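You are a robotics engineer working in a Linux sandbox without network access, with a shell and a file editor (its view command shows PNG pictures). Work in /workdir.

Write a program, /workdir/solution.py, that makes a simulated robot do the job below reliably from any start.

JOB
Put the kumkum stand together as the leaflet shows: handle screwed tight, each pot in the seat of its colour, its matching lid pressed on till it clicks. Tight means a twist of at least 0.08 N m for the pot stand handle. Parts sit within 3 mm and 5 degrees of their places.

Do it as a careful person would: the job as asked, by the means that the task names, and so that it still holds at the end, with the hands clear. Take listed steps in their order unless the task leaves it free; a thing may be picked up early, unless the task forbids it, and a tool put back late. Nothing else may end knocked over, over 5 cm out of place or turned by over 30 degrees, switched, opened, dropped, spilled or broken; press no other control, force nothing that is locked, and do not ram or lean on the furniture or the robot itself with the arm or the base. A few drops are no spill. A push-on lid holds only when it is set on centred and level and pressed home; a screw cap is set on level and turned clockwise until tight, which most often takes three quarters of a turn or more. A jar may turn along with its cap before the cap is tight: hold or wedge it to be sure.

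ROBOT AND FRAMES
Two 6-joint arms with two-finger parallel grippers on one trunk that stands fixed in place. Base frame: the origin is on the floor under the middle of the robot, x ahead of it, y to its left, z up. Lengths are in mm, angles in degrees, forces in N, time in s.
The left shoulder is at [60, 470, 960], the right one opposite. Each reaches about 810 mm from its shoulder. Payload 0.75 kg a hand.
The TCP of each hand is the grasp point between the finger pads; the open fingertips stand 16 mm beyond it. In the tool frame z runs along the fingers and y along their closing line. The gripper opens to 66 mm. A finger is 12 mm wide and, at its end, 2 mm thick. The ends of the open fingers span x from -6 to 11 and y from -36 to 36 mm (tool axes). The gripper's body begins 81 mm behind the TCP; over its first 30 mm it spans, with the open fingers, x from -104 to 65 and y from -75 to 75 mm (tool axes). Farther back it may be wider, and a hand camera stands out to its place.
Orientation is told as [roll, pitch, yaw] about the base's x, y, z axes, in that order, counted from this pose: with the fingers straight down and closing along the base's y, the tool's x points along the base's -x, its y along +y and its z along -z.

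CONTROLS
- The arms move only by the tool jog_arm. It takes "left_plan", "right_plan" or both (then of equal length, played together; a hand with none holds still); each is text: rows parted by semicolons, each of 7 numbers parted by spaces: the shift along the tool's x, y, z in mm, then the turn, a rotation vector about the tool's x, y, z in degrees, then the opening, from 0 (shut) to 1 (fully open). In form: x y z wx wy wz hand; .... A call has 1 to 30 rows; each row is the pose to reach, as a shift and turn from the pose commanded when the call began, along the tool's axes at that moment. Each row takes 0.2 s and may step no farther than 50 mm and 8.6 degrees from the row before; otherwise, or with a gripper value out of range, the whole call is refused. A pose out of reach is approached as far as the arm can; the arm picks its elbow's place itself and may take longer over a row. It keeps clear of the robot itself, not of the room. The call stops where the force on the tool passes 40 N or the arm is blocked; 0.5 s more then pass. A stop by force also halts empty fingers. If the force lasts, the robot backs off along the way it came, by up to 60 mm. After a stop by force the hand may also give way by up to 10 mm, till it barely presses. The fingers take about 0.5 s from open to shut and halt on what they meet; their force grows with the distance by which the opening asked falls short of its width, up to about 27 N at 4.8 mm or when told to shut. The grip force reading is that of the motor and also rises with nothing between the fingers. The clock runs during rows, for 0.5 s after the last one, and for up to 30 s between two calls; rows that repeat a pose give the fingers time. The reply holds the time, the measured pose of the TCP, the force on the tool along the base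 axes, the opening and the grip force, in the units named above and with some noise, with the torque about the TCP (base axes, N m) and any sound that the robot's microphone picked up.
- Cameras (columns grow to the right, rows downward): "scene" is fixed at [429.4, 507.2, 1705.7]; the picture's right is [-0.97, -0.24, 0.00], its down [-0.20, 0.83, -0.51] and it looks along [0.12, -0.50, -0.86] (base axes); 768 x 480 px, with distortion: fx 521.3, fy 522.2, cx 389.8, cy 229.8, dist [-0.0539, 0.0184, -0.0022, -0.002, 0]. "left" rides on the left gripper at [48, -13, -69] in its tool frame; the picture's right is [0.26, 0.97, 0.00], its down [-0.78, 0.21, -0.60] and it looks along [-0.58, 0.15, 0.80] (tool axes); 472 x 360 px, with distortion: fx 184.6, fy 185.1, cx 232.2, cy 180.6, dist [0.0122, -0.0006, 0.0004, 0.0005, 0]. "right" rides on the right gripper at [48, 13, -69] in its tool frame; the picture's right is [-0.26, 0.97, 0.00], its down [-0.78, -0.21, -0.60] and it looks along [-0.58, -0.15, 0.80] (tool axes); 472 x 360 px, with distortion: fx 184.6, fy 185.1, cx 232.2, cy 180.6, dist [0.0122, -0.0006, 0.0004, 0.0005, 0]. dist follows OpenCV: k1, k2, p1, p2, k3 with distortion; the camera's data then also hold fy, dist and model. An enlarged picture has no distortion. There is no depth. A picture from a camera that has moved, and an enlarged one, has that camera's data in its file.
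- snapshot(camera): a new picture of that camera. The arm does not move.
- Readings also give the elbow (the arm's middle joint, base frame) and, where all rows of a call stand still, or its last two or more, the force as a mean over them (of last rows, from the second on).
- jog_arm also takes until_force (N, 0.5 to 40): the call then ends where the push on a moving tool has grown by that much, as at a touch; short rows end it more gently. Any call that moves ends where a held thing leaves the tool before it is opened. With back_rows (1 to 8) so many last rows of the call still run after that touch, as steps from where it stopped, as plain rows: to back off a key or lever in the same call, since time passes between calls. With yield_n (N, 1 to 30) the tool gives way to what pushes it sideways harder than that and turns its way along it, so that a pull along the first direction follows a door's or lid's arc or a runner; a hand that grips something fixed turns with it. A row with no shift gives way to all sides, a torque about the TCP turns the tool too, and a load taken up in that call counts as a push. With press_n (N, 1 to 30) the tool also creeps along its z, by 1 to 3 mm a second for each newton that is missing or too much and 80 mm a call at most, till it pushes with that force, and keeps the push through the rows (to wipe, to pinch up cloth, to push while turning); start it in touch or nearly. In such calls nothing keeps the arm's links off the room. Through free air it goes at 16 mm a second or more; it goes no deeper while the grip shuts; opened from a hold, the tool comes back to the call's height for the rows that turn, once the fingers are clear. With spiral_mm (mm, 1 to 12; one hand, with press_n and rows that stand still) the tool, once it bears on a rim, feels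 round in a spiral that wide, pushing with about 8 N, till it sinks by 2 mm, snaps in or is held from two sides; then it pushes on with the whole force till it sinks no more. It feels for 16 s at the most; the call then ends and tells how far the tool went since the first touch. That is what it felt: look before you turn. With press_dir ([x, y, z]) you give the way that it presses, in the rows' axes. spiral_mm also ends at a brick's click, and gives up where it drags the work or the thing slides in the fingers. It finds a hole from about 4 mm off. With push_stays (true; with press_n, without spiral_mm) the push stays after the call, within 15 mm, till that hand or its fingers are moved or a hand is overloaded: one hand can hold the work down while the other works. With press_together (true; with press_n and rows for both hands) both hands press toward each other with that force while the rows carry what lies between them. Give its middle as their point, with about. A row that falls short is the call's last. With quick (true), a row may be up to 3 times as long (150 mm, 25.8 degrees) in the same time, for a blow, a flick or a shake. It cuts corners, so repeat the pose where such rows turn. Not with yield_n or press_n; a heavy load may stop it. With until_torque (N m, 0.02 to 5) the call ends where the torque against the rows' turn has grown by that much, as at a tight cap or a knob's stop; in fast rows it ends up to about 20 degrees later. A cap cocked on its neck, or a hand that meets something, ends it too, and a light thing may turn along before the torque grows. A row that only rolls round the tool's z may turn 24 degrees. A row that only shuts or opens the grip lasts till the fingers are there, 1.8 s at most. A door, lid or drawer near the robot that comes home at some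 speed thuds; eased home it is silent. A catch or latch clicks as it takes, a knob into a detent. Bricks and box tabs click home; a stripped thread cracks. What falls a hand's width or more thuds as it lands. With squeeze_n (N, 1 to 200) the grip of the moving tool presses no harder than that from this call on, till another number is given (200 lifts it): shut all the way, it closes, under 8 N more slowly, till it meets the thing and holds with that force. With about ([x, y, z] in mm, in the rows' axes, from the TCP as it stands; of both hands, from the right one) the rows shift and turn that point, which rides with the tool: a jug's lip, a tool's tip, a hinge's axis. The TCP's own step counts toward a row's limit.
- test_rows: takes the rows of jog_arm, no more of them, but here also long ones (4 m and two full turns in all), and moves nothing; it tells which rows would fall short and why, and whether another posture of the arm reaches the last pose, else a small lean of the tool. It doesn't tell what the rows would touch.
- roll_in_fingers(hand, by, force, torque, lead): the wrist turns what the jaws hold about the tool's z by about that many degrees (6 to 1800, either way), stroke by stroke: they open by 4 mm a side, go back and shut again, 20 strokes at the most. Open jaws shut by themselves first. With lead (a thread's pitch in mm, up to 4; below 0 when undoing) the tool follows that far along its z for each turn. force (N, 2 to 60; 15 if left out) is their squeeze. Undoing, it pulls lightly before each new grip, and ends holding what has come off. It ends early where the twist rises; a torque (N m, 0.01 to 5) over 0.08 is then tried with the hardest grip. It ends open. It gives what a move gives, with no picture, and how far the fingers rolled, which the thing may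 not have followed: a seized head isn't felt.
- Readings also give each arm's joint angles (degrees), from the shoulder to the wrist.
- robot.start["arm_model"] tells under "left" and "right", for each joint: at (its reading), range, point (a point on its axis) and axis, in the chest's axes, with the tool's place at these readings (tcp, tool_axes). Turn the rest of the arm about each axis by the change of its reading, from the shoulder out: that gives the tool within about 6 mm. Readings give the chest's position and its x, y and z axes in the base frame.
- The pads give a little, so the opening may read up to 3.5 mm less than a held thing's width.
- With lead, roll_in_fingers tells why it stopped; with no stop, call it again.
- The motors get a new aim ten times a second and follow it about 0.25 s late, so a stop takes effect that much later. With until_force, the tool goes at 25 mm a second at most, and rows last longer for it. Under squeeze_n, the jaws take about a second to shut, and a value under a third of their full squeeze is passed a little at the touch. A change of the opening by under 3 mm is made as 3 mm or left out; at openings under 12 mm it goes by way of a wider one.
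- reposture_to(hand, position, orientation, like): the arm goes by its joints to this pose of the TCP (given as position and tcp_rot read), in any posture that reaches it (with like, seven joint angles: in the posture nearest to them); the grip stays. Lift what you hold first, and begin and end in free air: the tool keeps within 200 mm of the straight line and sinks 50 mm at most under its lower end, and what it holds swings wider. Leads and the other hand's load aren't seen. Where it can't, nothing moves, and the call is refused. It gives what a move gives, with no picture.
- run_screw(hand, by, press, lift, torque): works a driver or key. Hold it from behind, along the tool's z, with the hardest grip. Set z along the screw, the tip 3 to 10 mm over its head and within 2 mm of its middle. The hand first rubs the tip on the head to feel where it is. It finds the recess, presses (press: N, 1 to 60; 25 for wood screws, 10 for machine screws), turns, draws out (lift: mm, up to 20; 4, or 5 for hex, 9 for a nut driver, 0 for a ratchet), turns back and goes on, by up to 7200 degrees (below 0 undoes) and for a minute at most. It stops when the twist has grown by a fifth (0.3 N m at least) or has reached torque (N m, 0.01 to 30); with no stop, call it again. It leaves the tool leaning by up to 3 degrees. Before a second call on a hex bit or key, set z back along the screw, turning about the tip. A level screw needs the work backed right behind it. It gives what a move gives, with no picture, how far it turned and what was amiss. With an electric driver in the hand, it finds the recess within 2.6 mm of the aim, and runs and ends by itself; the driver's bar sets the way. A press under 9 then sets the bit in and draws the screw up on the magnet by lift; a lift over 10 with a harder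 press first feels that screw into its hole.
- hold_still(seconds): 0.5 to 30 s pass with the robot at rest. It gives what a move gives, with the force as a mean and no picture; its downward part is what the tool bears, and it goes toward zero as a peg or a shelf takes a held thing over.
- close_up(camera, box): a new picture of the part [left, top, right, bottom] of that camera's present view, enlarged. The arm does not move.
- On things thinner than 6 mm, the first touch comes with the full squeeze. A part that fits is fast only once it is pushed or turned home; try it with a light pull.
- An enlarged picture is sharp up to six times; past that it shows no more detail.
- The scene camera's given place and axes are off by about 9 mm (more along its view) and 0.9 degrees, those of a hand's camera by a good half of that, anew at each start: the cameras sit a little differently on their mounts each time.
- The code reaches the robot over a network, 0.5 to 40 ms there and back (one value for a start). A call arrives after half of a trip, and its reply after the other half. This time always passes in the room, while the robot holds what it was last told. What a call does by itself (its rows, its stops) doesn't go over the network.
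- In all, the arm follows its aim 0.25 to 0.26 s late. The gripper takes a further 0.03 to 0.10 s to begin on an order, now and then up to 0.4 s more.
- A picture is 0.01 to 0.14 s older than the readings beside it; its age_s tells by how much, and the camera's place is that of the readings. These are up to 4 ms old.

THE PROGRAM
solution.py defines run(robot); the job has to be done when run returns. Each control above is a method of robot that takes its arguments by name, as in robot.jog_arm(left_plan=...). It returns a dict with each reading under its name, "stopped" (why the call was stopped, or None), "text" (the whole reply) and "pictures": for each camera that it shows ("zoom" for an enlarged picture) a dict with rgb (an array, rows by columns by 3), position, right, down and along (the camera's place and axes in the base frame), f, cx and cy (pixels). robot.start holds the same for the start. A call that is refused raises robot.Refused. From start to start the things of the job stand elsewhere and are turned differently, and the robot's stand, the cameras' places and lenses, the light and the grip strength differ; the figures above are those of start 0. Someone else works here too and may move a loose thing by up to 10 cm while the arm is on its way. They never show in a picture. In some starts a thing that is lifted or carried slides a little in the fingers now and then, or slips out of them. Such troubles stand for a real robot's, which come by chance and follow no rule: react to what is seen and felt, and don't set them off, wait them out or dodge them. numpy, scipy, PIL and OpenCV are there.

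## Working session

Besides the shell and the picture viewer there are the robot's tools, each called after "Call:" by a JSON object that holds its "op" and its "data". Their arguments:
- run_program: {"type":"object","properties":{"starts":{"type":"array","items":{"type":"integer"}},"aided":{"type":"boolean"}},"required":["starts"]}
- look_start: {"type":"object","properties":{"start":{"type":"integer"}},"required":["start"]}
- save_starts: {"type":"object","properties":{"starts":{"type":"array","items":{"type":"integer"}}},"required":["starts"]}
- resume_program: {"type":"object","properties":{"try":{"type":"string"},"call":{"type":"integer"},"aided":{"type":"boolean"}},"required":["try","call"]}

Start 0 reads:
clock: 0.0
left_position: [375.6, 181.1, 984.6]
left_tcp_rot: [0.4, 0.6, -0.1]
left_ft_force: [0.0, 0.3, 0.5]
left_torque: [-0.04, 0.02, -0.01]
left_grip_width: 66.0
left_grasp_force: 0.1
left_joint angles: [42.4, 14.9, 0.0, 84.8, 0.2, 81.1, 42.2]
left_elbow: [159.0, 379.1, 1235.0]
right_position: [253.5, -655.3, 1080.8]
right_tcp_rot: [0.5, 0.6, 0.0]
right_ft_force: [-0.1, -0.1, -0.5]
right_torque: [-0.02, 0.01, -0.01]
right_grip_width: 66.0
right_grasp_force: 0.0
right_joint angles: [-43.7, -16.7, 0.0, 103.6, -0.1, 93.9, -43.7]
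right_elbow: [38.9, -450.0, 1264.0]
chest position: [-0.0, -0.1, 959.9]
chest axes: [[1.0, 0.0004, 0.0], [-0.0004, 1.0, 0.0], [0.0, 0.0, 1.0]]
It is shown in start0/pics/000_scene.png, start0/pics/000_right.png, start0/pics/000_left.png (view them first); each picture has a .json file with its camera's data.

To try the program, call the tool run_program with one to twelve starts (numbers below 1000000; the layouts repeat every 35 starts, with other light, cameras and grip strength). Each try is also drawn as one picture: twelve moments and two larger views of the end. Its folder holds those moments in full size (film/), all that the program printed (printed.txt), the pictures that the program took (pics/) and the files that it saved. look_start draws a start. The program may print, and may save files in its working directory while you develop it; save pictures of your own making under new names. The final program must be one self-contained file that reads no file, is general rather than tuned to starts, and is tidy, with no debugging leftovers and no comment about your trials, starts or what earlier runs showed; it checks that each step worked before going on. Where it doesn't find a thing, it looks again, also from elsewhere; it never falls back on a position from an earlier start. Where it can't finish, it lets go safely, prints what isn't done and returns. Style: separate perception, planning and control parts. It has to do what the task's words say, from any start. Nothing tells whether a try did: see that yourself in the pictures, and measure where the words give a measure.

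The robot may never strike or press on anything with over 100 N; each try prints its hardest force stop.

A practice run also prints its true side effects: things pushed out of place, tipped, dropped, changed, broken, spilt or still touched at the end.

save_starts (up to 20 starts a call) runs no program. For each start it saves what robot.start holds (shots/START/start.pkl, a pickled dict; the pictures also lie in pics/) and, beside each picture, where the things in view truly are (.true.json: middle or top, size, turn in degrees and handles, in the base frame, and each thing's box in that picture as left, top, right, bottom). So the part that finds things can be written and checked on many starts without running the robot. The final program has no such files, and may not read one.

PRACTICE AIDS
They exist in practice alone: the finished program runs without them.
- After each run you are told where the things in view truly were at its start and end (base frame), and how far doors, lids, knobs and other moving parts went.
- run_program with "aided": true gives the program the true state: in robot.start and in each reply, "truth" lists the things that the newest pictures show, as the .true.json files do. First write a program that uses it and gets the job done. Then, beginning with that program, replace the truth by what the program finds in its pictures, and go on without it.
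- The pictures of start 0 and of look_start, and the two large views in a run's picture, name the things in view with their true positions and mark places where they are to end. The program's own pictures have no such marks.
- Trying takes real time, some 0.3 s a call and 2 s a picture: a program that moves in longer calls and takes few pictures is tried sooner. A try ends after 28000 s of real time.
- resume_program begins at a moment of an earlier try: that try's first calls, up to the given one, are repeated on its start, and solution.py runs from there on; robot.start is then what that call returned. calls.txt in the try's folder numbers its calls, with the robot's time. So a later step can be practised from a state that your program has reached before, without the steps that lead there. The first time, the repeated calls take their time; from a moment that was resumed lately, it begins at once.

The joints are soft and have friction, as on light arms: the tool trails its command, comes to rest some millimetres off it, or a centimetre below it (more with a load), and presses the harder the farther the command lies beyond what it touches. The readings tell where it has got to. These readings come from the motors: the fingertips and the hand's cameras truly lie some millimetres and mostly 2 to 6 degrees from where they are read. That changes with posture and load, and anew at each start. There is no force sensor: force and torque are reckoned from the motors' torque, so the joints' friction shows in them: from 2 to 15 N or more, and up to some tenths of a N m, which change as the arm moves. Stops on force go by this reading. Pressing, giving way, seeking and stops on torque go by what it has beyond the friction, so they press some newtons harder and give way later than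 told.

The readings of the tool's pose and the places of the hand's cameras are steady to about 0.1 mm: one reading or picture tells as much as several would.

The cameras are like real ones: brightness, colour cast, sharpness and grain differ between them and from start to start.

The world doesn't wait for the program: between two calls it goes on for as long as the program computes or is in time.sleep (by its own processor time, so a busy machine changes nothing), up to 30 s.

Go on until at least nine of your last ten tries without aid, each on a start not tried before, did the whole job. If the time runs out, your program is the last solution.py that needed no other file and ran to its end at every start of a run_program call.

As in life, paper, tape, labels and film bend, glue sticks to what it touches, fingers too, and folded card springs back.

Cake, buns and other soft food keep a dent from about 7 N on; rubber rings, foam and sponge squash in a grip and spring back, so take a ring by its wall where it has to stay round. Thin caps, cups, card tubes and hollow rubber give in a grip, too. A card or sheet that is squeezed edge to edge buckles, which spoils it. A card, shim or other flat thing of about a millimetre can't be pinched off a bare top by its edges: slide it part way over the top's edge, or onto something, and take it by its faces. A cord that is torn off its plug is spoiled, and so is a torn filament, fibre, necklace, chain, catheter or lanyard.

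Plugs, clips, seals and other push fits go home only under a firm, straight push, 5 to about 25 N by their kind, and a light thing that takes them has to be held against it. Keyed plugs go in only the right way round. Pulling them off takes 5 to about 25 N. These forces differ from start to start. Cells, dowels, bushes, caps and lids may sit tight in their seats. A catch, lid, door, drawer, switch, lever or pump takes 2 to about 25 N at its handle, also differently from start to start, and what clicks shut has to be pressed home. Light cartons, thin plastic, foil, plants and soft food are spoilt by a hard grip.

```bash
cd /workdir; ls -laR . | head -50; cat start0/pics/*.json; nproc; python3 -c "import numpy, scipy, cv2, PIL; print(numpy.__version__, scipy.__version__, cv2.__version__, PIL.__version__)"; pip list 2>/dev/null
```

```text
.:
total 16
drwxr-xr-x  4 agent agent 4096 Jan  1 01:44 .
drwxr-xr-x 22 root  root  4096 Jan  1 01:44 ..
drwxr-xr-x  2 agent agent 4096 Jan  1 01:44 pics
drwxr-xr-x  3 agent agent 4096 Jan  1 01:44 start0

./pics:
total 8
drwxr-xr-x 2 agent agent 4096 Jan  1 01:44 .
drwxr-xr-x 4 agent agent 4096 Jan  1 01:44 ..

./start0:
total 12
drwxr-xr-x 3 agent agent 4096 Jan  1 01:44 .
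drwxr-xr-x 4 agent agent 4096 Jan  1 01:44 ..
drwxr-xr-x 2 agent agent 4096 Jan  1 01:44 pics

./start0/pics:
total 1024
drwxr-xr-x 2 agent agent   4096 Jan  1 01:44 .
drwxr-xr-x 3 agent agent   4096 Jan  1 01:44 ..
-rw-r--r-- 1 agent agent    273 Jan  1  1970 000_left.json
-rw-r--r-- 1 agent agent 253213 Jan  1  1970 000_left.png
-rw-r--r-- 1 agent agent    274 Jan  1  1970 000_right.json
-rw-r--r-- 1 agent agent 220580 Jan  1  1970 000_right.png
-rw-r--r-- 1 agent agent    276 Jan  1  1970 000_scene.json
-rw-r--r-- 1 agent agent 550046 Jan  1  1970 000_scene.png
{"position": [328.3, 168.0, 1054.5], "right": [-0.254, 0.9672, 0.0096], "down": [0.7825, 0.1997, 0.5897], "along": [0.5685, 0.1572, -0.8076], "f": 184.6, "cx": 232.2, "cy": 180.6, "fy": 185.1, "dist": [0.0122, -0.0006, 0.0004, 0.0005, 0], "model": "radial", "age_s": 0.079}{"position": [207.5, -643.2, 1151.3], "right": [0.2573, 0.9663, 0.0062], "down": [0.7816, -0.2119, 0.5867], "along": [0.5683, -0.1461, -0.8098], "f": 184.6, "cx": 232.2, "cy": 180.6, "fy": 185.1, "dist": [0.0122, -0.0006, 0.0004, 0.0005, 0], "model": "radial", "age_s": 0.1}{"position": [429.4, 507.2, 1705.7], "right": [-0.9711, -0.2387, 0.0], "down": [-0.2049, 0.8333, -0.5135], "along": [0.1226, -0.4987, -0.8581], "f": 521.3, "cx": 389.8, "cy": 229.8, "fy": 522.2, "dist": [-0.0539, 0.0184, -0.0022, -0.002, 0], "model": "radial", "age_s": 0.077}2
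2.3.5 1.16.1 4.12.0 12.3.0
```

View /workdir/start0/pics/000_scene.png

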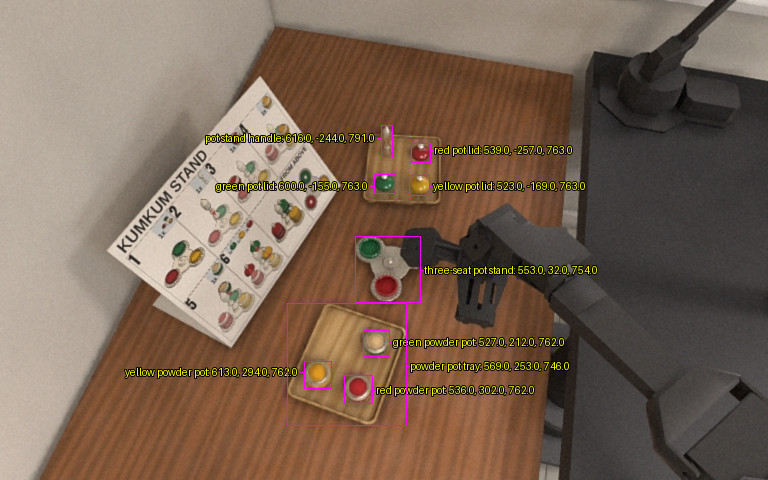

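View /workdir/start0/pics/000_left.png

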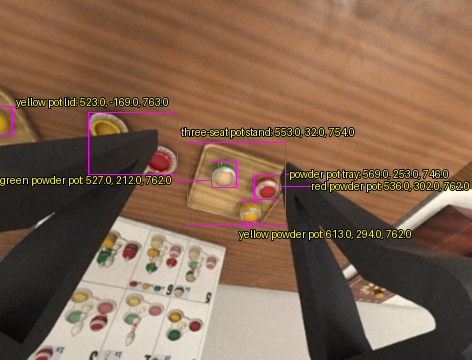

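View /workdir/start0/pics/000_right.png

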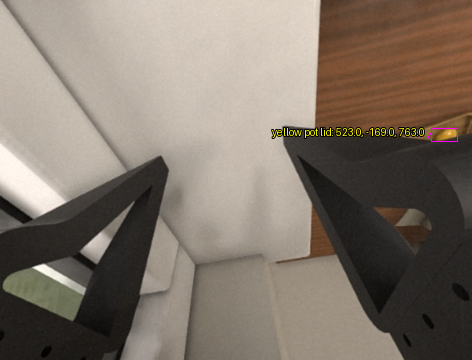

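Call:
{"op": "save_starts", "data": {"starts": [0,1,2,3,4,5,6,7,8,9,10,11,12,13,14,15,16,17,18,19]}}

```text
shots/0: start.pkl, pics/000_scene.true.json, pics/000_right.true.json, pics/000_left.true.json
shots/1: start.pkl, pics/000_scene.true.json, pics/000_right.true.json, pics/000_left.true.json
shots/2: start.pkl, pics/000_scene.true.json, pics/000_right.true.json, pics/000_left.true.json
shots/3: start.pkl, pics/000_scene.true.json, pics/000_right.true.json, pics/000_left.true.json
shots/4: start.pkl, pics/000_scene.true.json, pics/000_right.true.json, pics/000_left.true.json
shots/5: start.pkl, pics/000_scene.true.json, pics/000_right.true.json, pics/000_left.true.json
shots/6: start.pkl, pics/000_scene.true.json, pics/000_right.true.json, pics/000_left.true.json
shots/7: start.pkl, pics/000_scene.true.json, pics/000_right.true.json, pics/000_left.true.json
shots/8: start.pkl, pics/000_scene.true.json, pics/000_right.true.json, pics/000_left.true.json
shots/9: start.pkl, pics/000_scene.true.json, pics/000_right.true.json, pics/000_left.true.json
shots/10: start.pkl, pics/000_scene.true.json, pics/000_right.true.json, pics/000_left.true.json
shots/11: start.pkl, pics/000_scene.true.json, pics/000_right.true.json, pics/000_left.true.json
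shots/12: start.pkl, pics/000_scene.true.json, pics/000_right.true.json, pics/000_left.true.json
shots/13: start.pkl, pics/000_scene.true.json, pics/000_right.true.json, pics/000_left.true.json
shots/14: start.pkl, pics/000_scene.true.json, pics/000_right.true.json, pics/000_left.true.json
shots/15: start.pkl, pics/000_scene.true.json, pics/000_right.true.json, pics/000_left.true.json
shots/16: start.pkl, pics/000_scene.true.json, pics/000_right.true.json, pics/000_left.true.json
shots/17: start.pkl, pics/000_scene.true.json, pics/000_right.true.json, pics/000_left.true.json
shots/18: start.pkl, pics/000_scene.true.json, pics/000_right.true.json, pics/000_left.true.json
shots/19: start.pkl, pics/000_scene.true.json, pics/000_right.true.json, pics/000_left.true.json
```

```bash
cd /workdir; ls -R shots | head -30; cat shots/0/pics/*scene*true.json; python3 -c "
import pickle
d=pickle.load(open('shots/0/start.pkl','rb'))
for k,v in d.items():
    if k=='pictures':
        for c,p in v.items(): print(c,{a:(b if a!='rgb' else b.shape) for a,b in p.items()})
    else: print(k,':',v)
"
```

```text
shots:
0
1
10
11
12
13
14
15
16
17
18
19
2
3
4
5
6
7
8
9

shots/0:
pics
start.pkl

shots/0/pics:
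000_left.json
000_left.png
000_left.true.json
{"time_s": 0.0, "things": [{"name": "three-seat pot stand", "centre": [553.0, 32.0, 754.0], "size": [154.0, 142.0, 28.0], "yaw": -115.0, "tilt": 0, "foot_top_z": [740.0, 768.0], "box": [355, 236, 420, 302]}, {"name": "red powder pot", "centre": [536.0, 302.0, 762.0], "size": [47.0, 47.0, 35.0], "yaw": -96.0, "tilt": 0, "foot_top_z": [745.0, 780.0], "box": [344, 375, 372, 403]}, {"name": "yellow powder pot", "centre": [613.0, 294.0, 762.0], "size": [47.0, 47.0, 35.0], "yaw": -96.0, "tilt": 0, "foot_top_z": [745.0, 780.0], "box": [304, 361, 331, 388]}, {"name": "green powder pot", "centre": [527.0, 212.0, 762.0], "size": [47.0, 47.0, 35.0], "yaw": -96.0, "tilt": 0, "foot_top_z": [745.0, 780.0], "box": [363, 330, 389, 356]}, {"name": "pot stand handle", "centre": [616.0, -244.0, 791.0], "size": [25.0, 25.0, 92.0], "yaw": -80.0, "tilt": 0, "foot_top_z": [745.0, 837.0], "box": [381, 125, 392, 157]}, {"name": "red pot lid", "centre": [539.0, -257.0, 763.0], "size": [46.0, 46.0, 36.0], "yaw": -80.0, "tilt": 0, "foot_top_z": [745.0, 781.0], "box": [411, 143, 430, 162]}, {"name": "yellow pot lid", "centre": [523.0, -169.0, 763.0], "size": [46.0, 46.0, 36.0], "yaw": -80.0, "tilt": 0, "foot_top_z": [745.0, 781.0], "box": [409, 175, 429, 195]}, {"name": "green pot lid", "centre": [600.0, -155.0, 763.0], "size": [46.0, 46.0, 36.0], "yaw": -80.0, "tilt": 0, "foot_top_z": [745.0, 781.0], "box": [374, 174, 395, 193]}, {"name": "powder pot tray", "centre": [569.0, 253.0, 746.0], "size": [190.0, 170.0, 13.0], "yaw": -96.0, "tilt": 0, "foot_top_z": [740.0, 753.0], "box": [287, 303, 406, 425]}]}stopped : None
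text : clock: 0.0
left_position: [375.6, 181.1, 984.6]
left_tcp_rot: [0.4, 0.6, -0.1]
left_ft_force: [0.0, 0.3, 0.5]
left_torque: [-0.04, 0.02, -0.01]
left_grip_width: 66.0
left_grasp_force: 0.1
left_joint angles: [42.4, 14.9, 0.0, 84.8, 0.2, 81.1, 42.2]
left_elbow: [159.0, 379.1, 1235.0]
right_position: [253.5, -655.3, 1080.8]
right_tcp_rot: [0.5, 0.6, 0.0]
right_ft_force: [-0.1, -0.1, -0.5]
right_torque: [-0.02, 0.01, -0.01]
right_grip_width: 66.0
right_grasp_force: 0.0
right_joint angles: [-43.7, -16.7, 0.0, 103.6, -0.1, 93.9, -43.7]
right_elbow: [38.9, -450.0, 1264.0]
chest position: [-0.0, -0.1, 959.9]
chest axes: [[1.0, 0.0004, 0.0], [-0.0004, 1.0, 0.0], [0.0, 0.0, 1.0]]
clock : 0.0
left_position : [375.6, 181.1, 984.6]
left_tcp_rot : [0.4, 0.6, -0.1]
left_ft_force : [0.0, 0.3, 0.5]
left_torque : [-0.04, 0.02, -0.01]
left_grip_width : 66.0
left_grasp_force : 0.1
left_joint angles : [42.4, 14.9, 0.0, 84.8, 0.2, 81.1, 42.2]
left_elbow : [159.0, 379.1, 1235.0]
right_position : [253.5, -655.3, 1080.8]
right_tcp_rot : [0.5, 0.6, 0.0]
right_ft_force : [-0.1, -0.1, -0.5]
right_torque : [-0.02, 0.01, -0.01]
right_grip_width : 66.0
right_grasp_force : 0.0
right_joint angles : [-43.7, -16.7, 0.0, 103.6, -0.1, 93.9, -43.7]
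right_elbow : [38.9, -450.0, 1264.0]
chest position : [-0.0, -0.1, 959.9]
chest axes : [[1.0, 0.0004, 0.0], [-0.0004, 1.0, 0.0], [0.0, 0.0, 1.0]]
scene {'position': array([ 429.4,  507.2, 1705.7]), 'right': array([-0.9711, -0.2387,  0.    ]), 'down': array([-0.2049,  0.8333, -0.5135]), 'along': array([ 0.1226, -0.4987, -0.8581]), 'f': 521.3, 'cx': 389.8, 'cy': 229.8, 'fy': 522.2, 'dist': array([-0.0539,  0.0184, -0.0022, -0.002 ,  0.    ]), 'model': 'radial', 'age_s': 0.077, 'rgb': (480, 768, 3)}
right {'position': array([ 207.5, -643.2, 1151.3]), 'right': array([0.2573, 0.9663, 0.0062]), 'down': array([ 0.7816, -0.2119,  0.5867]), 'along': array([ 0.5683, -0.1461, -0.8098]), 'f': 184.6, 'cx': 232.2, 'cy': 180.6, 'fy': 185.1, 'dist': array([ 0.0122, -0.0006,  0.0004,  0.0005,  0.    ]), 'model': 'radial', 'age_s': 0.1, 'rgb': (360, 472, 3)}
left {'position': array([ 328.3,  168. , 1054.5]), 'right': array([-0.254 ,  0.9672,  0.0096]), 'down': array([0.7825, 0.1997, 0.5897]), 'along': array([ 0.5685,  0.1572, -0.8076]), 'f': 184.6, 'cx': 232.2, 'cy': 180.6, 'fy': 185.1, 'dist': array([ 0.0122, -0.0006,  0.0004,  0.0005,  0.    ]), 'model': 'radial', 'age_s': 0.079, 'rgb': (360, 472, 3)}
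arm_model : {'left': {'at': [42.41, 14.91, 0.0, 84.76, 0.18, 81.07, 42.21], 'range': [[-175.0, 175.0], [-104.0, 70.0], [0.0, 0.0], [2.0, 178.0], [-175.0, 175.0], [-105.0, 126.0], [-175.0, 175.0]], 'point': [[60.0, 470.0, -48.0], [60.0, 470.0, 0.0], [60.0, 470.0, 0.0], [159.5, 379.1, 274.6], [305.1, 246.2, 241.0], [377.8, 179.7, 224.2], [376.6, 180.4, 119.5]], 'axis': [[0.0, 0.0, -1.0], [0.6744, 0.7384, 0.0], [0.0, 0.0, 0.0], [0.6744, 0.7384, 0.0], [-0.7279, 0.6648, 0.168], [0.674, 0.7387, -0.0031], [0.0116, -0.0064, 0.9999]], 'slides': [False, False, False, False, False, False, False], 'tcp': [375.6, 181.0, 24.5], 'tool_axes': [[-0.9999, 0.0022, 0.0109], [0.0023, 1.0, 0.0064], [-0.0108, 0.0064, -0.9999]]}, 'right': {'at': [-43.74, -16.68, 0.0, 103.6, -0.09, 93.89, -43.72], 'range': [[-175.0, 175.0], [-104.0, 70.0], [0.0, 0.0], [2.0, 178.0], [-175.0, 175.0], [-105.0, 126.0], [-175.0, 175.0]], 'point': [[60.0, -470.0, -48.1], [60.0, -470.0, 0.0], [60.0, -470.0, 0.0], [39.0, -449.9, 304.5], [183.3, -588.0, 315.2], [255.4, -657.0, 320.6], [254.3, -656.1, 215.9]], 'axis': [[0.0, 0.0, 1.0], [0.6914, 0.7225, 0.0], [0.0, 0.0, 0.0], [0.6914, 0.7225, 0.0], [0.7215, -0.6904, 0.0537], [0.6914, 0.7224, -0.0015], [-0.0113, 0.0087, -0.9999]], 'slides': [False, False, False, False, False, False, False], 'tcp': [253.3, -655.3, 120.9], 'tool_axes': [[-0.9999, 0.0013, 0.0105], [0.0014, 1.0, 0.0087], [-0.0105, 0.0087, -0.9999]]}}
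```

Call:
{"op": "save_starts", "data": {"starts": [20,21,22,23,24,25,26,27,28,29,30,31,32,33,34]}}

```text
shots/20: start.pkl, pics/000_scene.true.json, pics/000_right.true.json, pics/000_left.true.json
shots/21: start.pkl, pics/000_scene.true.json, pics/000_right.true.json, pics/000_left.true.json
shots/22: start.pkl, pics/000_scene.true.json, pics/000_right.true.json, pics/000_left.true.json
shots/23: start.pkl, pics/000_scene.true.json, pics/000_right.true.json, pics/000_left.true.json
shots/24: start.pkl, pics/000_scene.true.json, pics/000_right.true.json, pics/000_left.true.json
shots/25: start.pkl, pics/000_scene.true.json, pics/000_right.true.json, pics/000_left.true.json
shots/26: start.pkl, pics/000_scene.true.json, pics/000_right.true.json, pics/000_left.true.json
shots/27: start.pkl, pics/000_scene.true.json, pics/000_right.true.json, pics/000_left.true.json
shots/28: start.pkl, pics/000_scene.true.json, pics/000_right.true.json, pics/000_left.true.json
shots/29: start.pkl, pics/000_scene.true.json, pics/000_right.true.json, pics/000_left.true.json
shots/30: start.pkl, pics/000_scene.true.json, pics/000_right.true.json, pics/000_left.true.json
shots/31: start.pkl, pics/000_scene.true.json, pics/000_right.true.json, pics/000_left.true.json
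shots/32: start.pkl, pics/000_scene.true.json, pics/000_right.true.json, pics/000_left.true.json
shots/33: start.pkl, pics/000_scene.true.json, pics/000_right.true.json, pics/000_left.true.json
shots/34: start.pkl, pics/000_scene.true.json, pics/000_right.true.json, pics/000_left.true.json
```

```bash
cd /workdir; mkdir -p tools view; cat > tools/montage.py <<'E'
import sys, pickle, numpy as np, cv2
def mont(ims, cols):
    h=max(i.shape[0] for i in ims); w=max(i.shape[1] for i in ims)
    rows=(len(ims)+cols-1)//cols
    M=np.zeros((rows*h,cols*w,3),np.uint8)
    for k,i in enumerate(ims):
        M[k//cols*h:k//cols*h+i.shape[0],k%cols*w:k%cols*w+i.shape[1]]=i
    return M
E
python3 -c "
import sys; sys.path.insert(0,'tools')
from montage import *
for b in range(0,18,6):
  ims=[]
  for s in range(b,b+6):
    d=pickle.load(open(f'shots/{s}/start.pkl','rb'))
    im=d['pictures']['scene']['rgb'][:,:,::-1].copy()
    cv2.putText(im,str(s),(10,30),0,1,(0,0,255),2)
    ims.append(im)
  cv2.imwrite(f'view/m{b}.png',mont(ims,2))
"
```

```text
(no output)
```

View /workdir/view/m0.png

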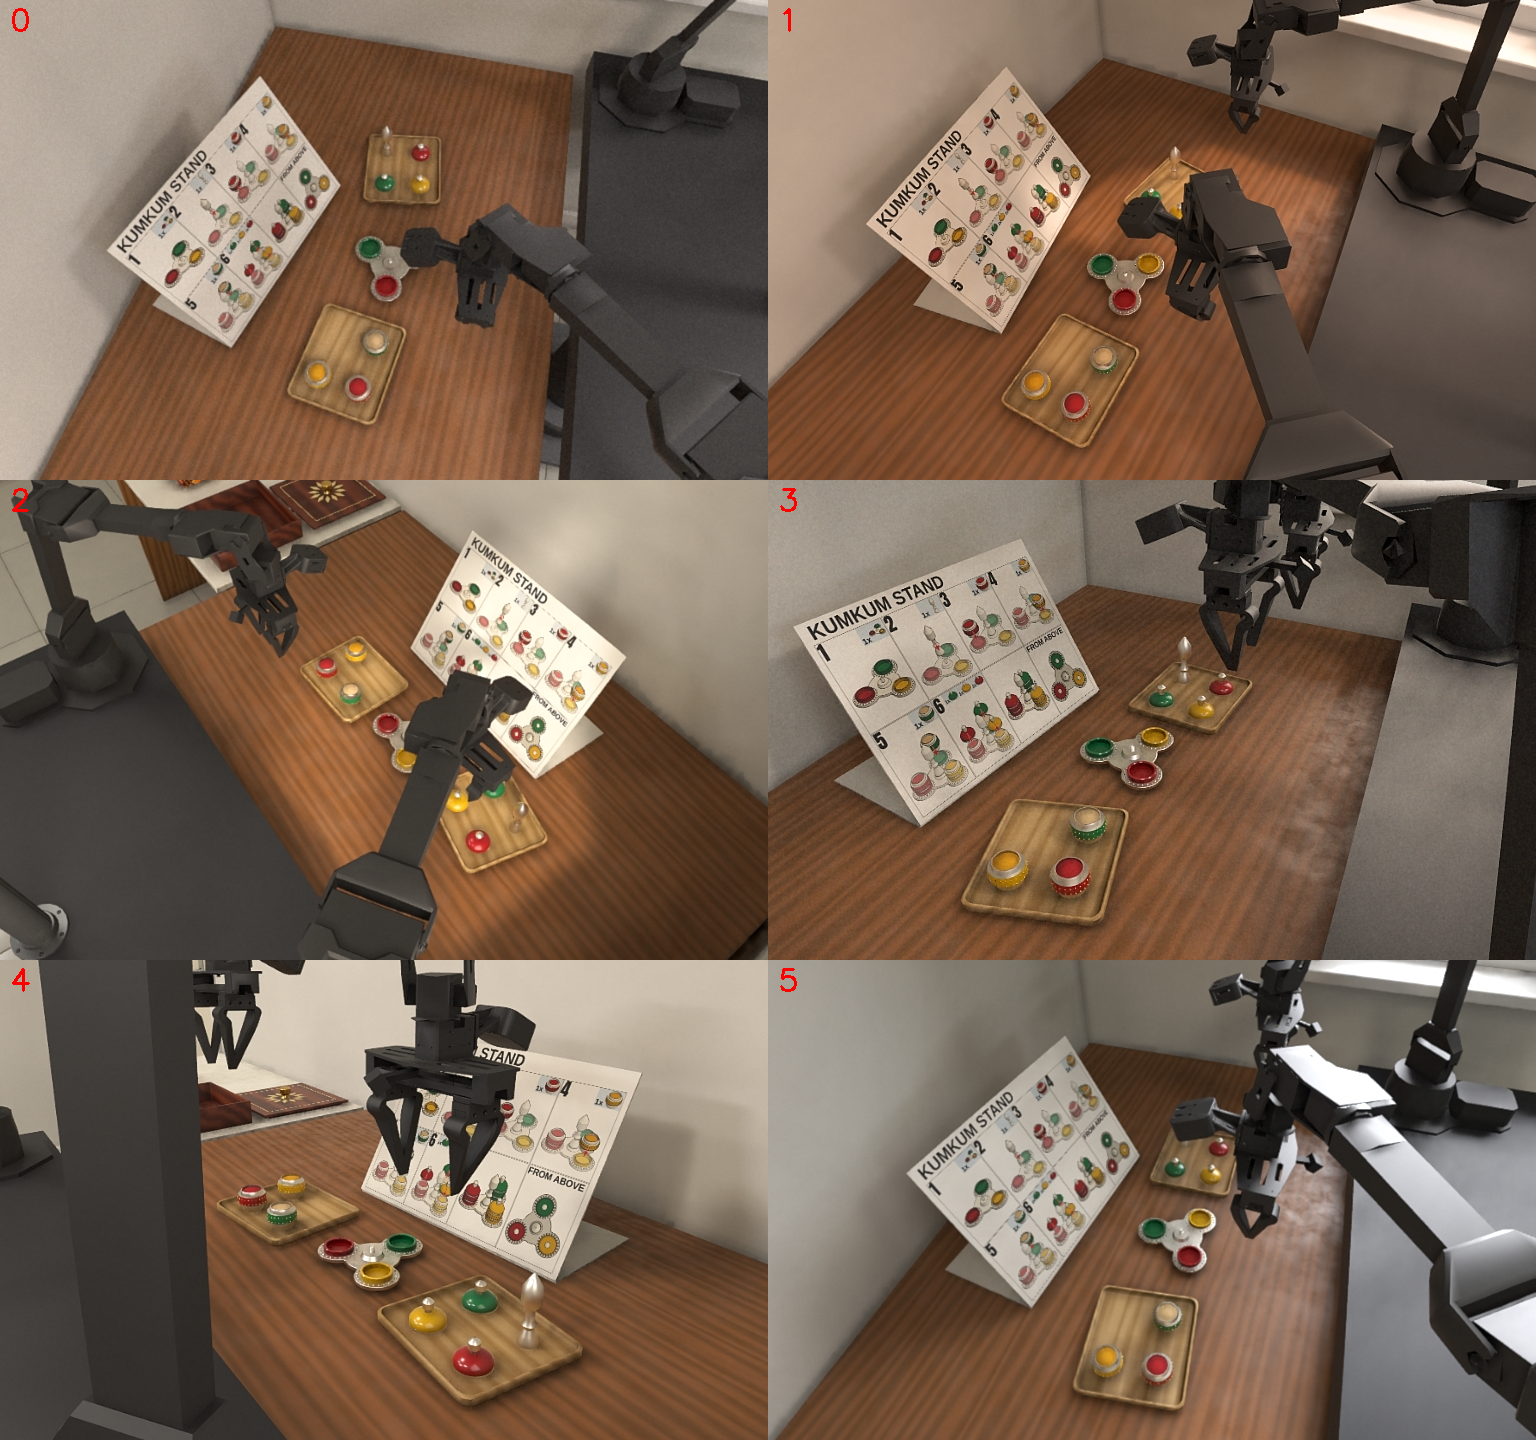

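```bash
cd /workdir; python3 -c "
import json,pickle,numpy as np
for s in range(35):
    T={}
    for c in ['scene','left','right']:
        for t in json.load(open(f'shots/{s}/pics/000_{c}.true.json'))['things']: T[t['name']]=t
    d=pickle.load(open(f'shots/{s}/start.pkl','rb'))
    print(s,'cam',d['pictures']['scene']['position'].round(), 'f',d['pictures']['scene']['f'],'L',d['left_position'],'R',d['right_position'],'chest',d['chest position'], 'sh', d['arm_model']['left']['point'][1])
    print('   ',' | '.join(f\"{''.join(w[0] for w in n.split())} {[int(x) for x in t['centre']]} {int(t['yaw'])}\" for n,t in sorted(T.items())))
    if s<3: print({n:t['size'] for n,t in T.items()})
"
```

```text
0 cam [ 429.  507. 1706.] f 521.3 L [375.6, 181.1, 984.6] R [253.5, -655.3, 1080.8] chest [-0.0, -0.1, 959.9] sh [60.0, 470.0, 0.0]
    gpl [600, -155, 763] -80 | gpp [527, 212, 762] -96 | psh [616, -244, 791] -80 | ppt [569, 253, 746] -96 | rpl [539, -257, 763] -80 | rpp [536, 302, 762] -96 | tps [553, 32, 754] -115 | ypl [523, -169, 763] -80 | ypp [613, 294, 762] -96
{'three-seat pot stand': [154.0, 142.0, 28.0], 'red powder pot': [47.0, 47.0, 35.0], 'yellow powder pot': [47.0, 47.0, 35.0], 'green powder pot': [47.0, 47.0, 35.0], 'pot stand handle': [25.0, 25.0, 92.0], 'red pot lid': [46.0, 46.0, 36.0], 'yellow pot lid': [46.0, 46.0, 36.0], 'green pot lid': [46.0, 46.0, 36.0], 'powder pot tray': [190.0, 170.0, 13.0]}
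1 cam [ 252.  412. 1545.] f 479.2 L [342.1, 83.2, 986.9] R [419.5, -293.1, 989.9] chest [-0.0, 0.1, 960.1] sh [60.0, 470.0, 0.0]
    gpl [587, -223, 763] -100 | gpp [482, 155, 762] -90 | plt [540, -260, 748] -100 | psh [571, -311, 791] -100 | ppt [520, 200, 746] -90 | rpl [495, -298, 763] -100 | rpp [482, 245, 762] -90 | tps [550, -16, 754] -92 | ypl [510, -209, 763] -100 | ypp [560, 245, 762] -90
{'three-seat pot stand': [154.0, 142.0, 28.0], 'red powder pot': [47.0, 47.0, 35.0], 'yellow powder pot': [47.0, 47.0, 35.0], 'green powder pot': [47.0, 47.0, 35.0], 'pot stand handle': [25.0, 25.0, 92.0], 'red pot lid': [46.0, 46.0, 36.0], 'yellow pot lid': [46.0, 46.0, 36.0], 'green pot lid': [46.0, 46.0, 36.0], 'pot lid tray': [190.0, 170.0, 16.0], 'powder pot tray': [190.0, 170.0, 13.0]}
2 cam [  63. -569. 1807.] f 632.8 L [327.5, 133.4, 1055.5] R [405.3, -254.5, 1035.1] chest [-0.0, 0.1, 960.0] sh [60.0, 470.0, 0.0]
    gpl [575, -191, 763] -104 | gpp [478, 154, 762] -89 | plt [525, -225, 748] -104 | psh [553, -278, 791] -104 | ppt [515, 200, 746] -89 | rpl [477, -259, 763] -104 | rpp [477, 244, 762] -89 | tps [529, -3, 754] -102 | ypl [500, -172, 763] -104 | ypp [554, 246, 762] -89
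{'three-seat pot stand': [154.0, 142.0, 28.0], 'red powder pot': [47.0, 47.0, 35.0], 'yellow powder pot': [47.0, 47.0, 35.0], 'green powder pot': [47.0, 47.0, 35.0], 'pot stand handle': [25.0, 25.0, 92.0], 'red pot lid': [46.0, 46.0, 36.0], 'yellow pot lid': [46.0, 46.0, 36.0], 'green pot lid': [46.0, 46.0, 36.0], 'pot lid tray': [190.0, 170.0, 16.0], 'powder pot tray': [190.0, 170.0, 13.0]}
3 cam [ 191.  646. 1286.] f 592.8 L [331.4, 120.8, 1033.6] R [327.6, -129.8, 1009.3] chest [-0.2, 0.0, 960.1] sh [60.0, 470.0, 0.0]
    gpl [551, -154, 763] -93 | gpp [500, 190, 762] -73 | plt [508, -197, 748] -93 | psh [545, -244, 791] -93 | ppt [523, 244, 746] -73 | rpl [467, -240, 763] -93 | rpp [474, 276, 762] -73 | tps [539, 15, 754] -77 | ypl [473, -150, 763] -93 | ypp [548, 298, 762] -73
4 cam [  36. -651. 1182.] f 628.9 L [340.3, 92.8, 1033.6] R [375.5, -262.7, 983.8] chest [0.1, 0.0, 960.1] sh [60.0, 470.0, 0.0]
    gpl [518, -201, 763] -97 | gpp [428, 148, 762] -85 | ksl [722, -7, 873] -86 | plt [473, -241, 748] -97 | psh [507, -291, 791] -97 | ppt [462, 196, 746] -85 | rpl [430, -281, 763] -97 | rpp [420, 237, 762] -85 | tps [491, -26, 754] -89 | ypl [441, -192, 763] -97 | ypp [498, 244, 762] -85
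5 cam [ 325.  537. 1472.] f 485.5 L [336.3, 106.0, 1015.0] R [366.8, -199.5, 1036.1] chest [0.0, -0.1, 960.0] sh [60.0, 470.0, 0.0]
    gpl [530, -205, 763] -89 | gpp [441, 146, 762] -83 | plt [491, -250, 748] -89 | psh [531, -295, 791] -89 | ppt [473, 196, 746] -83 | rpl [453, -296, 763] -89 | rpp [430, 235, 762] -83 | tps [481, -32, 754] -88 | ypl [452, -206, 763] -89 | ypp [507, 245, 762] -83
6 cam [ 313. -502. 1470.] f 507.7 L [332.8, 116.7, 989.2] R [263.2, -117.4, 1083.2] chest [0.2, 0.0, 960.1] sh [60.0, 470.0, 0.0]
    gpl [573, -166, 763] -96 | gpp [472, 222, 762] -99 | plt [528, -207, 748] -96 | psh [563, -256, 791] -96 | ppt [517, 260, 746] -99 | rpl [486, -247, 763] -96 | rpp [486, 310, 762] -99 | tps [533, 13, 754] -98 | ypl [496, -158, 763] -96 | ypp [563, 298, 762] -99
7 cam [ 123.  583. 1136.] f 614.0 L [349.7, 43.5, 1030.1] R [380.1, -227.1, 1052.4] chest [0.0, -0.1, 960.1] sh [60.0, 470.0, 0.0]
    gpl [582, -236, 763] -88 | gpp [482, 105, 762] -90 | plt [543, -282, 748] -88 | psh [584, -326, 791] -88 | ppt [520, 150, 746] -90 | rpl [506, -328, 763] -88 | rpp [482, 195, 762] -90 | tps [551, -84, 754] -96 | ypl [504, -239, 763] -88 | ypp [560, 195, 762] -90
8 cam [  28.  890. 1511.] f 632.8 L [327.7, 131.8, 1017.9] R [440.0, -243.4, 980.7] chest [-0.1, -0.1, 959.9] sh [60.0, 470.0, 0.0]
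    gpl [573, -147, 763] -98 | gpp [470, 204, 762] -93 | ksl [760, 3, 873] -83 | plt [528, -187, 748] -98 | psh [561, -237, 791] -98 | ppt [510, 247, 746] -93 | rpl [484, -226, 763] -98 | rpp [475, 294, 762] -93 | tps [513, 33, 754] -92 | ypl [496, -137, 763] -98 | ypp [553, 290, 762] -93
9 cam [ 418.  530. 1464.] f 468.4 L [280.1, 67.0, 1066.4] R [352.6, -223.9, 1067.5] chest [0.0, -0.0, 960.2] sh [60.0, 470.0, 0.0]
    gpl [605, -209, 763] -97 | gpp [527, 162, 762] -91 | plt [559, -248, 748] -97 | psh [594, -298, 791] -97 | rpl [516, -288, 763] -97 | rpp [529, 252, 762] -91 | tps [580, 10, 754] -88 | ypl [527, -199, 763] -97 | ypp [607, 250, 762] -91
10 cam [  72.  657. 1092.] f 632.8 L [273.9, 91.3, 1079.5] R [358.1, -213.9, 1058.0] chest [0.2, -0.1, 960.0] sh [60.0, 470.0, 0.0]
    gpl [533, -229, 763] -105 | gpp [432, 155, 762] -90 | plt [483, -263, 748] -105 | psh [510, -316, 791] -105 | ppt [470, 200, 746] -90 | rpl [434, -297, 763] -105 | rpp [432, 245, 762] -90 | tps [489, -33, 754] -84 | ypl [457, -209, 763] -105 | ypp [510, 245, 762] -90
11 cam [ 120.  774. 2183.] f 632.8 L [270.6, 101.3, 1074.1] R [361.0, -209.1, 1018.3] chest [-0.1, 0.1, 960.0] sh [60.0, 470.0, 0.0]
    gpl [589, -218, 763] -96 | gpp [476, 153, 762] -93 | plt [544, -258, 748] -96 | psh [579, -307, 791] -96 | ppt [517, 195, 746] -93 | rpl [502, -299, 763] -96 | rpp [481, 243, 762] -93 | tps [528, -17, 754] -86 | ypl [511, -209, 763] -96 | ypp [559, 238, 762] -93
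12 cam [ 279. -306. 1669.] f 456.3 L [338.1, 102.2, 1042.4] R [356.4, -216.0, 1050.8] chest [0.1, -0.0, 959.7] sh [60.0, 470.0, 0.0]
    gpl [569, -259, 763] -97 | gpp [473, 104, 762] -92 | plt [524, -299, 748] -97 | psh [558, -348, 791] -97 | ppt [512, 147, 746] -92 | rpl [481, -339, 763] -97 | rpp [476, 194, 762] -92 | tps [533, -70, 754] -113 | ypl [491, -250, 763] -97 | ypp [554, 191, 762] -92
13 cam [ 243.  123. 1675.] f 543.2 L [338.7, 97.8, 981.9] R [390.8, -207.5, 1005.0] chest [0.1, 0.1, 960.0] sh [60.0, 470.0, 0.0]
    gpl [549, -227, 763] -106 | gpp [432, 155, 762] -90 | ksl [745, -36, 873] -87 | plt [498, -259, 748] -106 | psh [524, -314, 791] -106 | ppt [470, 200, 746] -90 | rpl [449, -292, 763] -106 | rpp [432, 245, 762] -90 | tps [472, -12, 754] -107 | ypl [474, -205, 763] -106 | ypp [510, 245, 762] -90
14 cam [ 139.  547. 1350.] f 628.4 L [279.5, 73.7, 1081.9] R [360.6, -209.3, 991.5] chest [0.1, -0.1, 960.0] sh [60.0, 470.0, 0.0]
    gpl [564, -208, 763] -90 | gpp [491, 152, 762] -87 | plt [524, -253, 748] -90 | psh [564, -298, 791] -90 | ppt [527, 198, 746] -87 | rpl [486, -298, 763] -90 | rpp [487, 241, 762] -87 | tps [530, -14, 754] -106 | ypl [486, -208, 763] -90 | ypp [564, 245, 762] -87
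15 cam [ 385. -674. 1424.] f 534.0 L [275.7, 86.3, 1050.3] R [351.5, -224.8, 1030.7] chest [0.0, -0.0, 959.9] sh [60.0, 470.0, 0.0]
    gpl [614, -244, 763] -89 | gpp [532, 105, 762] -90 | plt [575, -290, 748] -89 | psh [616, -334, 791] -89 | ppt [570, 150, 746] -90 | rpl [538, -335, 763] -89 | rpp [532, 195, 762] -90 | tps [570, -78, 754] -80 | ypl [536, -245, 763] -89 | ypp [610, 195, 762] -90
16 cam [ 186.  593. 1847.] f 632.8 L [338.1, 100.8, 986.1] R [313.2, -163.1, 1035.4] chest [0.1, -0.1, 960.1] sh [60.0, 470.0, 0.0]
    gpl [562, -210, 763] -103 | gpp [482, 155, 762] -90 | plt [513, -245, 748] -103 | psh [541, -298, 791] -103 | ppt [520, 200, 746] -90 | rpl [466, -280, 763] -103 | rpp [482, 245, 762] -90 | tps [511, -14, 754] -106 | ypl [486, -192, 763] -103 | ypp [560, 245, 762] -90
17 cam [ -94.  740. 2105.] f 632.8 L [345.6, 64.5, 983.8] R [365.0, -293.1, 1080.2] chest [-0.0, 0.0, 960.1] sh [60.0, 470.0, 0.0]
    gpl [560, -255, 763] -85 | gpp [470, 122, 762] -99 | plt [524, -303, 748] -85 | psh [567, -345, 791] -85 | ppt [515, 160, 746] -99 | rpl [489, -351, 763] -85 | rpp [485, 211, 762] -99 | tps [533, -59, 754] -83 | ypl [482, -261, 763] -85 | ypp [562, 198, 762] -99
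18 cam [ 122.  650. 1135.] f 632.8 L [334.7, 111.3, 999.1] R [414.7, -263.0, 1013.1] chest [-0.1, 0.0, 960.1] sh [60.0, 470.0, 0.0]
    gpl [525, -207, 763] -89 | gpp [430, 145, 762] -86 | plt [486, -253, 748] -89 | psh [526, -297, 791] -89 | ppt [465, 192, 746] -86 | rpl [448, -298, 763] -89 | rpp [423, 235, 762] -86 | tps [456, -31, 754] -81 | ypl [447, -208, 763] -89 | ypp [501, 240, 762] -86
19 cam [ 470. -547. 1494.] f 502.4 L [329.7, 124.6, 997.5] R [445.0, -283.6, 1014.0] chest [0.1, 0.0, 960.1] sh [60.0, 470.0, 0.0]
    gpl [604, -177, 763] -81 | gpp [532, 155, 762] -90 | plt [572, -228, 748] -81 | psh [618, -266, 791] -81 | ppt [570, 200, 746] -90 | rpl [541, -278, 763] -81 | rpp [532, 245, 762] -90 | tps [564, -25, 754] -92 | ypl [527, -189, 763] -81 | ypp [610, 245, 762] -90
20 cam [ 279. -670. 1412.] f 551.7 L [277.9, 77.3, 1074.9] R [357.3, -215.6, 1040.3] chest [-0.1, 0.2, 960.1] sh [60.0, 470.0, 0.0]
    gpl [587, -247, 763] -96 | gpp [489, 94, 762] -83 | plt [543, -288, 748] -96 | psh [578, -336, 791] -96 | ppt [521, 143, 746] -83 | rpl [500, -328, 763] -96 | rpp [478, 183, 762] -83 | tps [510, -75, 754] -81 | ypl [509, -239, 763] -96 | ypp [556, 192, 762] -83
21 cam [ 152.  451. 1461.] f 512.9 L [280.1, 69.7, 1081.6] R [308.0, -173.1, 1067.4] chest [0.1, -0.0, 959.9] sh [60.0, 470.0, 0.0]
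    gpl [564, -212, 763] -91 | gpp [483, 159, 762] -90 | plt [524, -257, 748] -91 | psh [563, -302, 791] -91 | ppt [521, 204, 746] -90 | rpl [485, -301, 763] -91 | rpp [483, 249, 762] -90 | tps [532, -19, 754] -62 | ypl [486, -211, 763] -91 | ypp [561, 249, 762] -90
22 cam [ 213. -616. 1340.] f 592.8 L [331.0, 123.6, 1040.0] R [311.0, -167.6, 1080.9] chest [0.1, 0.0, 959.9] sh [60.0, 470.0, 0.0]
    gpl [533, -156, 763] -72 | gpp [476, 200, 762] -91 | plt [508, -212, 748] -72 | psh [560, -242, 791] -72 | ppt [515, 245, 746] -91 | rpl [486, -266, 763] -72 | rpp [477, 290, 762] -91 | tps [533, 10, 754] -90 | ypl [458, -180, 763] -72 | ypp [555, 289, 762] -91
23 cam [ 280.  556. 1469.] f 496.3 L [322.2, 146.0, 1044.1] R [329.4, -125.4, 1010.7] chest [0.0, 0.0, 960.2] sh [60.0, 470.0, 0.0]
    gpl [554, -138, 763] -87 | gpp [487, 200, 762] -86 | plt [516, -185, 748] -87 | psh [558, -228, 791] -87 | ppt [521, 247, 746] -86 | rpl [480, -232, 763] -87 | rpp [480, 290, 762] -86 | tps [508, 41, 754] -100 | ypl [476, -142, 763] -87 | ypp [558, 295, 762] -86
24 cam [ 360.  497. 1516.] f 482.4 L [273.1, 94.7, 1065.2] R [373.5, -185.7, 986.3] chest [0.0, 0.2, 960.0] sh [60.0, 470.0, 0.0]
    gpl [572, -206, 763] -90 | gpp [471, 146, 762] -88 | ksl [767, -29, 873] -100 | plt [532, -251, 748] -90 | psh [572, -296, 791] -90 | ppt [508, 192, 746] -88 | rpl [494, -296, 763] -90 | rpp [469, 236, 762] -88 | tps [514, -5, 754] -91 | ypl [494, -206, 763] -90 | ypp [547, 238, 762] -88
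25 cam [   8. -642. 1679.] f 632.8 L [283.5, 51.9, 1075.9] R [230.9, -674.8, 1072.9] chest [0.1, -0.0, 960.1] sh [60.0, 470.0, 0.0]
    gpl [604, -214, 763] -78 | gpp [512, 170, 762] -98 | psh [622, -302, 791] -78 | rpl [545, -317, 763] -78 | rpp [523, 259, 762] -98 | tps [598, -46, 754] -96 | ypl [527, -229, 763] -78 | ypp [601, 249, 762] -98
26 cam [  44.  251. 1564.] f 592.3 L [386.9, 153.2, 953.3] R [397.6, -250.1, 1042.6] chest [0.0, 0.0, 959.9] sh [60.0, 470.0, 0.0]
    gpl [506, -191, 763] -94 | gpp [427, 155, 762] -95 | ksl [742, -25, 873] -82 | plt [462, -233, 748] -94 | psh [499, -281, 791] -94 | ppt [469, 196, 746] -95 | rpl [421, -275, 763] -94 | rpp [435, 244, 762] -95 | tps [472, -29, 754] -93 | ypl [428, -185, 763] -94 | ypp [513, 237, 762] -95
27 cam [ 250.  562. 1327.] f 527.3 L [341.2, 88.2, 980.3] R [334.5, -249.9, 1029.9] chest [0.2, 0.2, 960.0] sh [60.0, 470.0, 0.0]
    gpl [544, -244, 763] -80 | gpp [473, 109, 762] -97 | plt [512, -295, 748] -80 | psh [559, -332, 791] -80 | ppt [516, 149, 746] -97 | rpl [482, -345, 763] -80 | rpp [484, 198, 762] -97 | tps [544, -65, 754] -74 | ypl [467, -257, 763] -80 | ypp [561, 188, 762] -97
28 cam [ 422.  583. 1444.] f 486.9 L [344.8, 73.7, 1022.7] R [351.9, -224.8, 1052.6] chest [-0.0, -0.0, 960.0] sh [60.0, 470.0, 0.0]
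    gpl [532, -203, 763] -74 | gpp [474, 163, 762] -95 | plt [506, -257, 748] -74 | psh [556, -290, 791] -74 | ppt [516, 205, 746] -95 | rpl [481, -311, 763] -74 | rpp [482, 253, 762] -95 | tps [538, -19, 754] -90 | ypl [457, -224, 763] -74 | ypp [560, 246, 762] -95
29 cam [ 197. -589. 1464.] f 562.0 L [275.0, 88.2, 1071.5] R [316.4, -157.4, 1024.1] chest [0.1, 0.0, 960.0] sh [60.0, 470.0, 0.0]
    gpl [562, -212, 763] -104 | gpp [482, 155, 762] -90 | plt [512, -246, 748] -104 | psh [540, -299, 791] -104 | ppt [520, 200, 746] -90 | rpl [465, -280, 763] -104 | rpp [482, 245, 762] -90 | tps [550, 2, 754] -85 | ypl [487, -193, 763] -104 | ypp [560, 245, 762] -90
30 cam [ -34. -672. 1752.] f 632.8 L [341.9, 83.1, 975.3] R [363.5, -205.2, 1051.9] chest [0.1, 0.1, 959.9] sh [60.0, 470.0, 0.0]
    gpl [529, -213, 763] -108 | gpp [428, 155, 762] -90 | ksl [731, -14, 873] -84 | plt [477, -244, 748] -108 | psh [502, -299, 791] -108 | ppt [466, 200, 746] -90 | rpl [427, -275, 763] -108 | rpp [428, 245, 762] -90 | tps [477, -7, 754] -88 | ypl [455, -190, 763] -108 | ypp [506, 245, 762] -90
31 cam [ 280.   -6. 1694.] f 632.8 L [336.6, 105.1, 999.7] R [395.9, -259.1, 1031.7] chest [0.1, 0.0, 960.1] sh [60.0, 470.0, 0.0]
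    gpl [552, -205, 763] -79 | gpp [482, 155, 762] -90 | plt [522, -257, 748] -79 | psh [569, -294, 791] -79 | ppt [520, 200, 746] -90 | rpl [493, -308, 763] -79 | rpp [482, 245, 762] -90 | tps [524, -24, 754] -84 | ypl [476, -220, 763] -79 | ypp [560, 245, 762] -90
32 cam [ 271.  509. 1460.] f 496.7 L [278.4, 75.0, 1066.3] R [349.5, -228.6, 1024.7] chest [-0.0, 0.0, 960.0] sh [60.0, 470.0, 0.0]
    gpl [556, -193, 763] -71 | gpp [480, 159, 762] -91 | plt [533, -248, 748] -71 | psh [586, -278, 791] -71 | ppt [519, 203, 746] -91 | rpl [512, -303, 763] -71 | rpp [482, 249, 762] -91 | tps [527, -21, 754] -96 | ypl [483, -218, 763] -71 | ypp [560, 247, 762] -91
33 cam [  80.  530. 1847.] f 632.8 L [335.3, 110.0, 1009.6] R [431.7, -320.6, 999.0] chest [-0.1, -0.1, 960.0] sh [60.0, 470.0, 0.0]
    gpl [524, -218, 763] -100 | gpp [439, 150, 762] -85 | ksl [726, -25, 873] -94 | plt [477, -256, 748] -100 | psh [508, -307, 791] -100 | ppt [473, 198, 746] -85 | rpl [432, -294, 763] -100 | rpp [431, 240, 762] -85 | tps [460, -31, 754] -88 | ypl [447, -205, 763] -100 | ypp [509, 246, 762] -85
34 cam [ 187. -706. 1362.] f 576.4 L [350.0, 36.4, 1029.7] R [389.9, -318.4, 1063.1] chest [0.1, 0.0, 960.1] sh [60.0, 470.0, 0.0]
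    gpl [568, -288, 763] -100 | gpp [482, 55, 762] -90 | plt [521, -325, 748] -100 | psh [552, -377, 791] -100 | ppt [520, 100, 746] -90 | rpl [476, -363, 763] -100 | rpp [482, 145, 762] -90 | tps [519, -108, 754] -84 | ypl [491, -274, 763] -100 | ypp [560, 145, 762] -90
```

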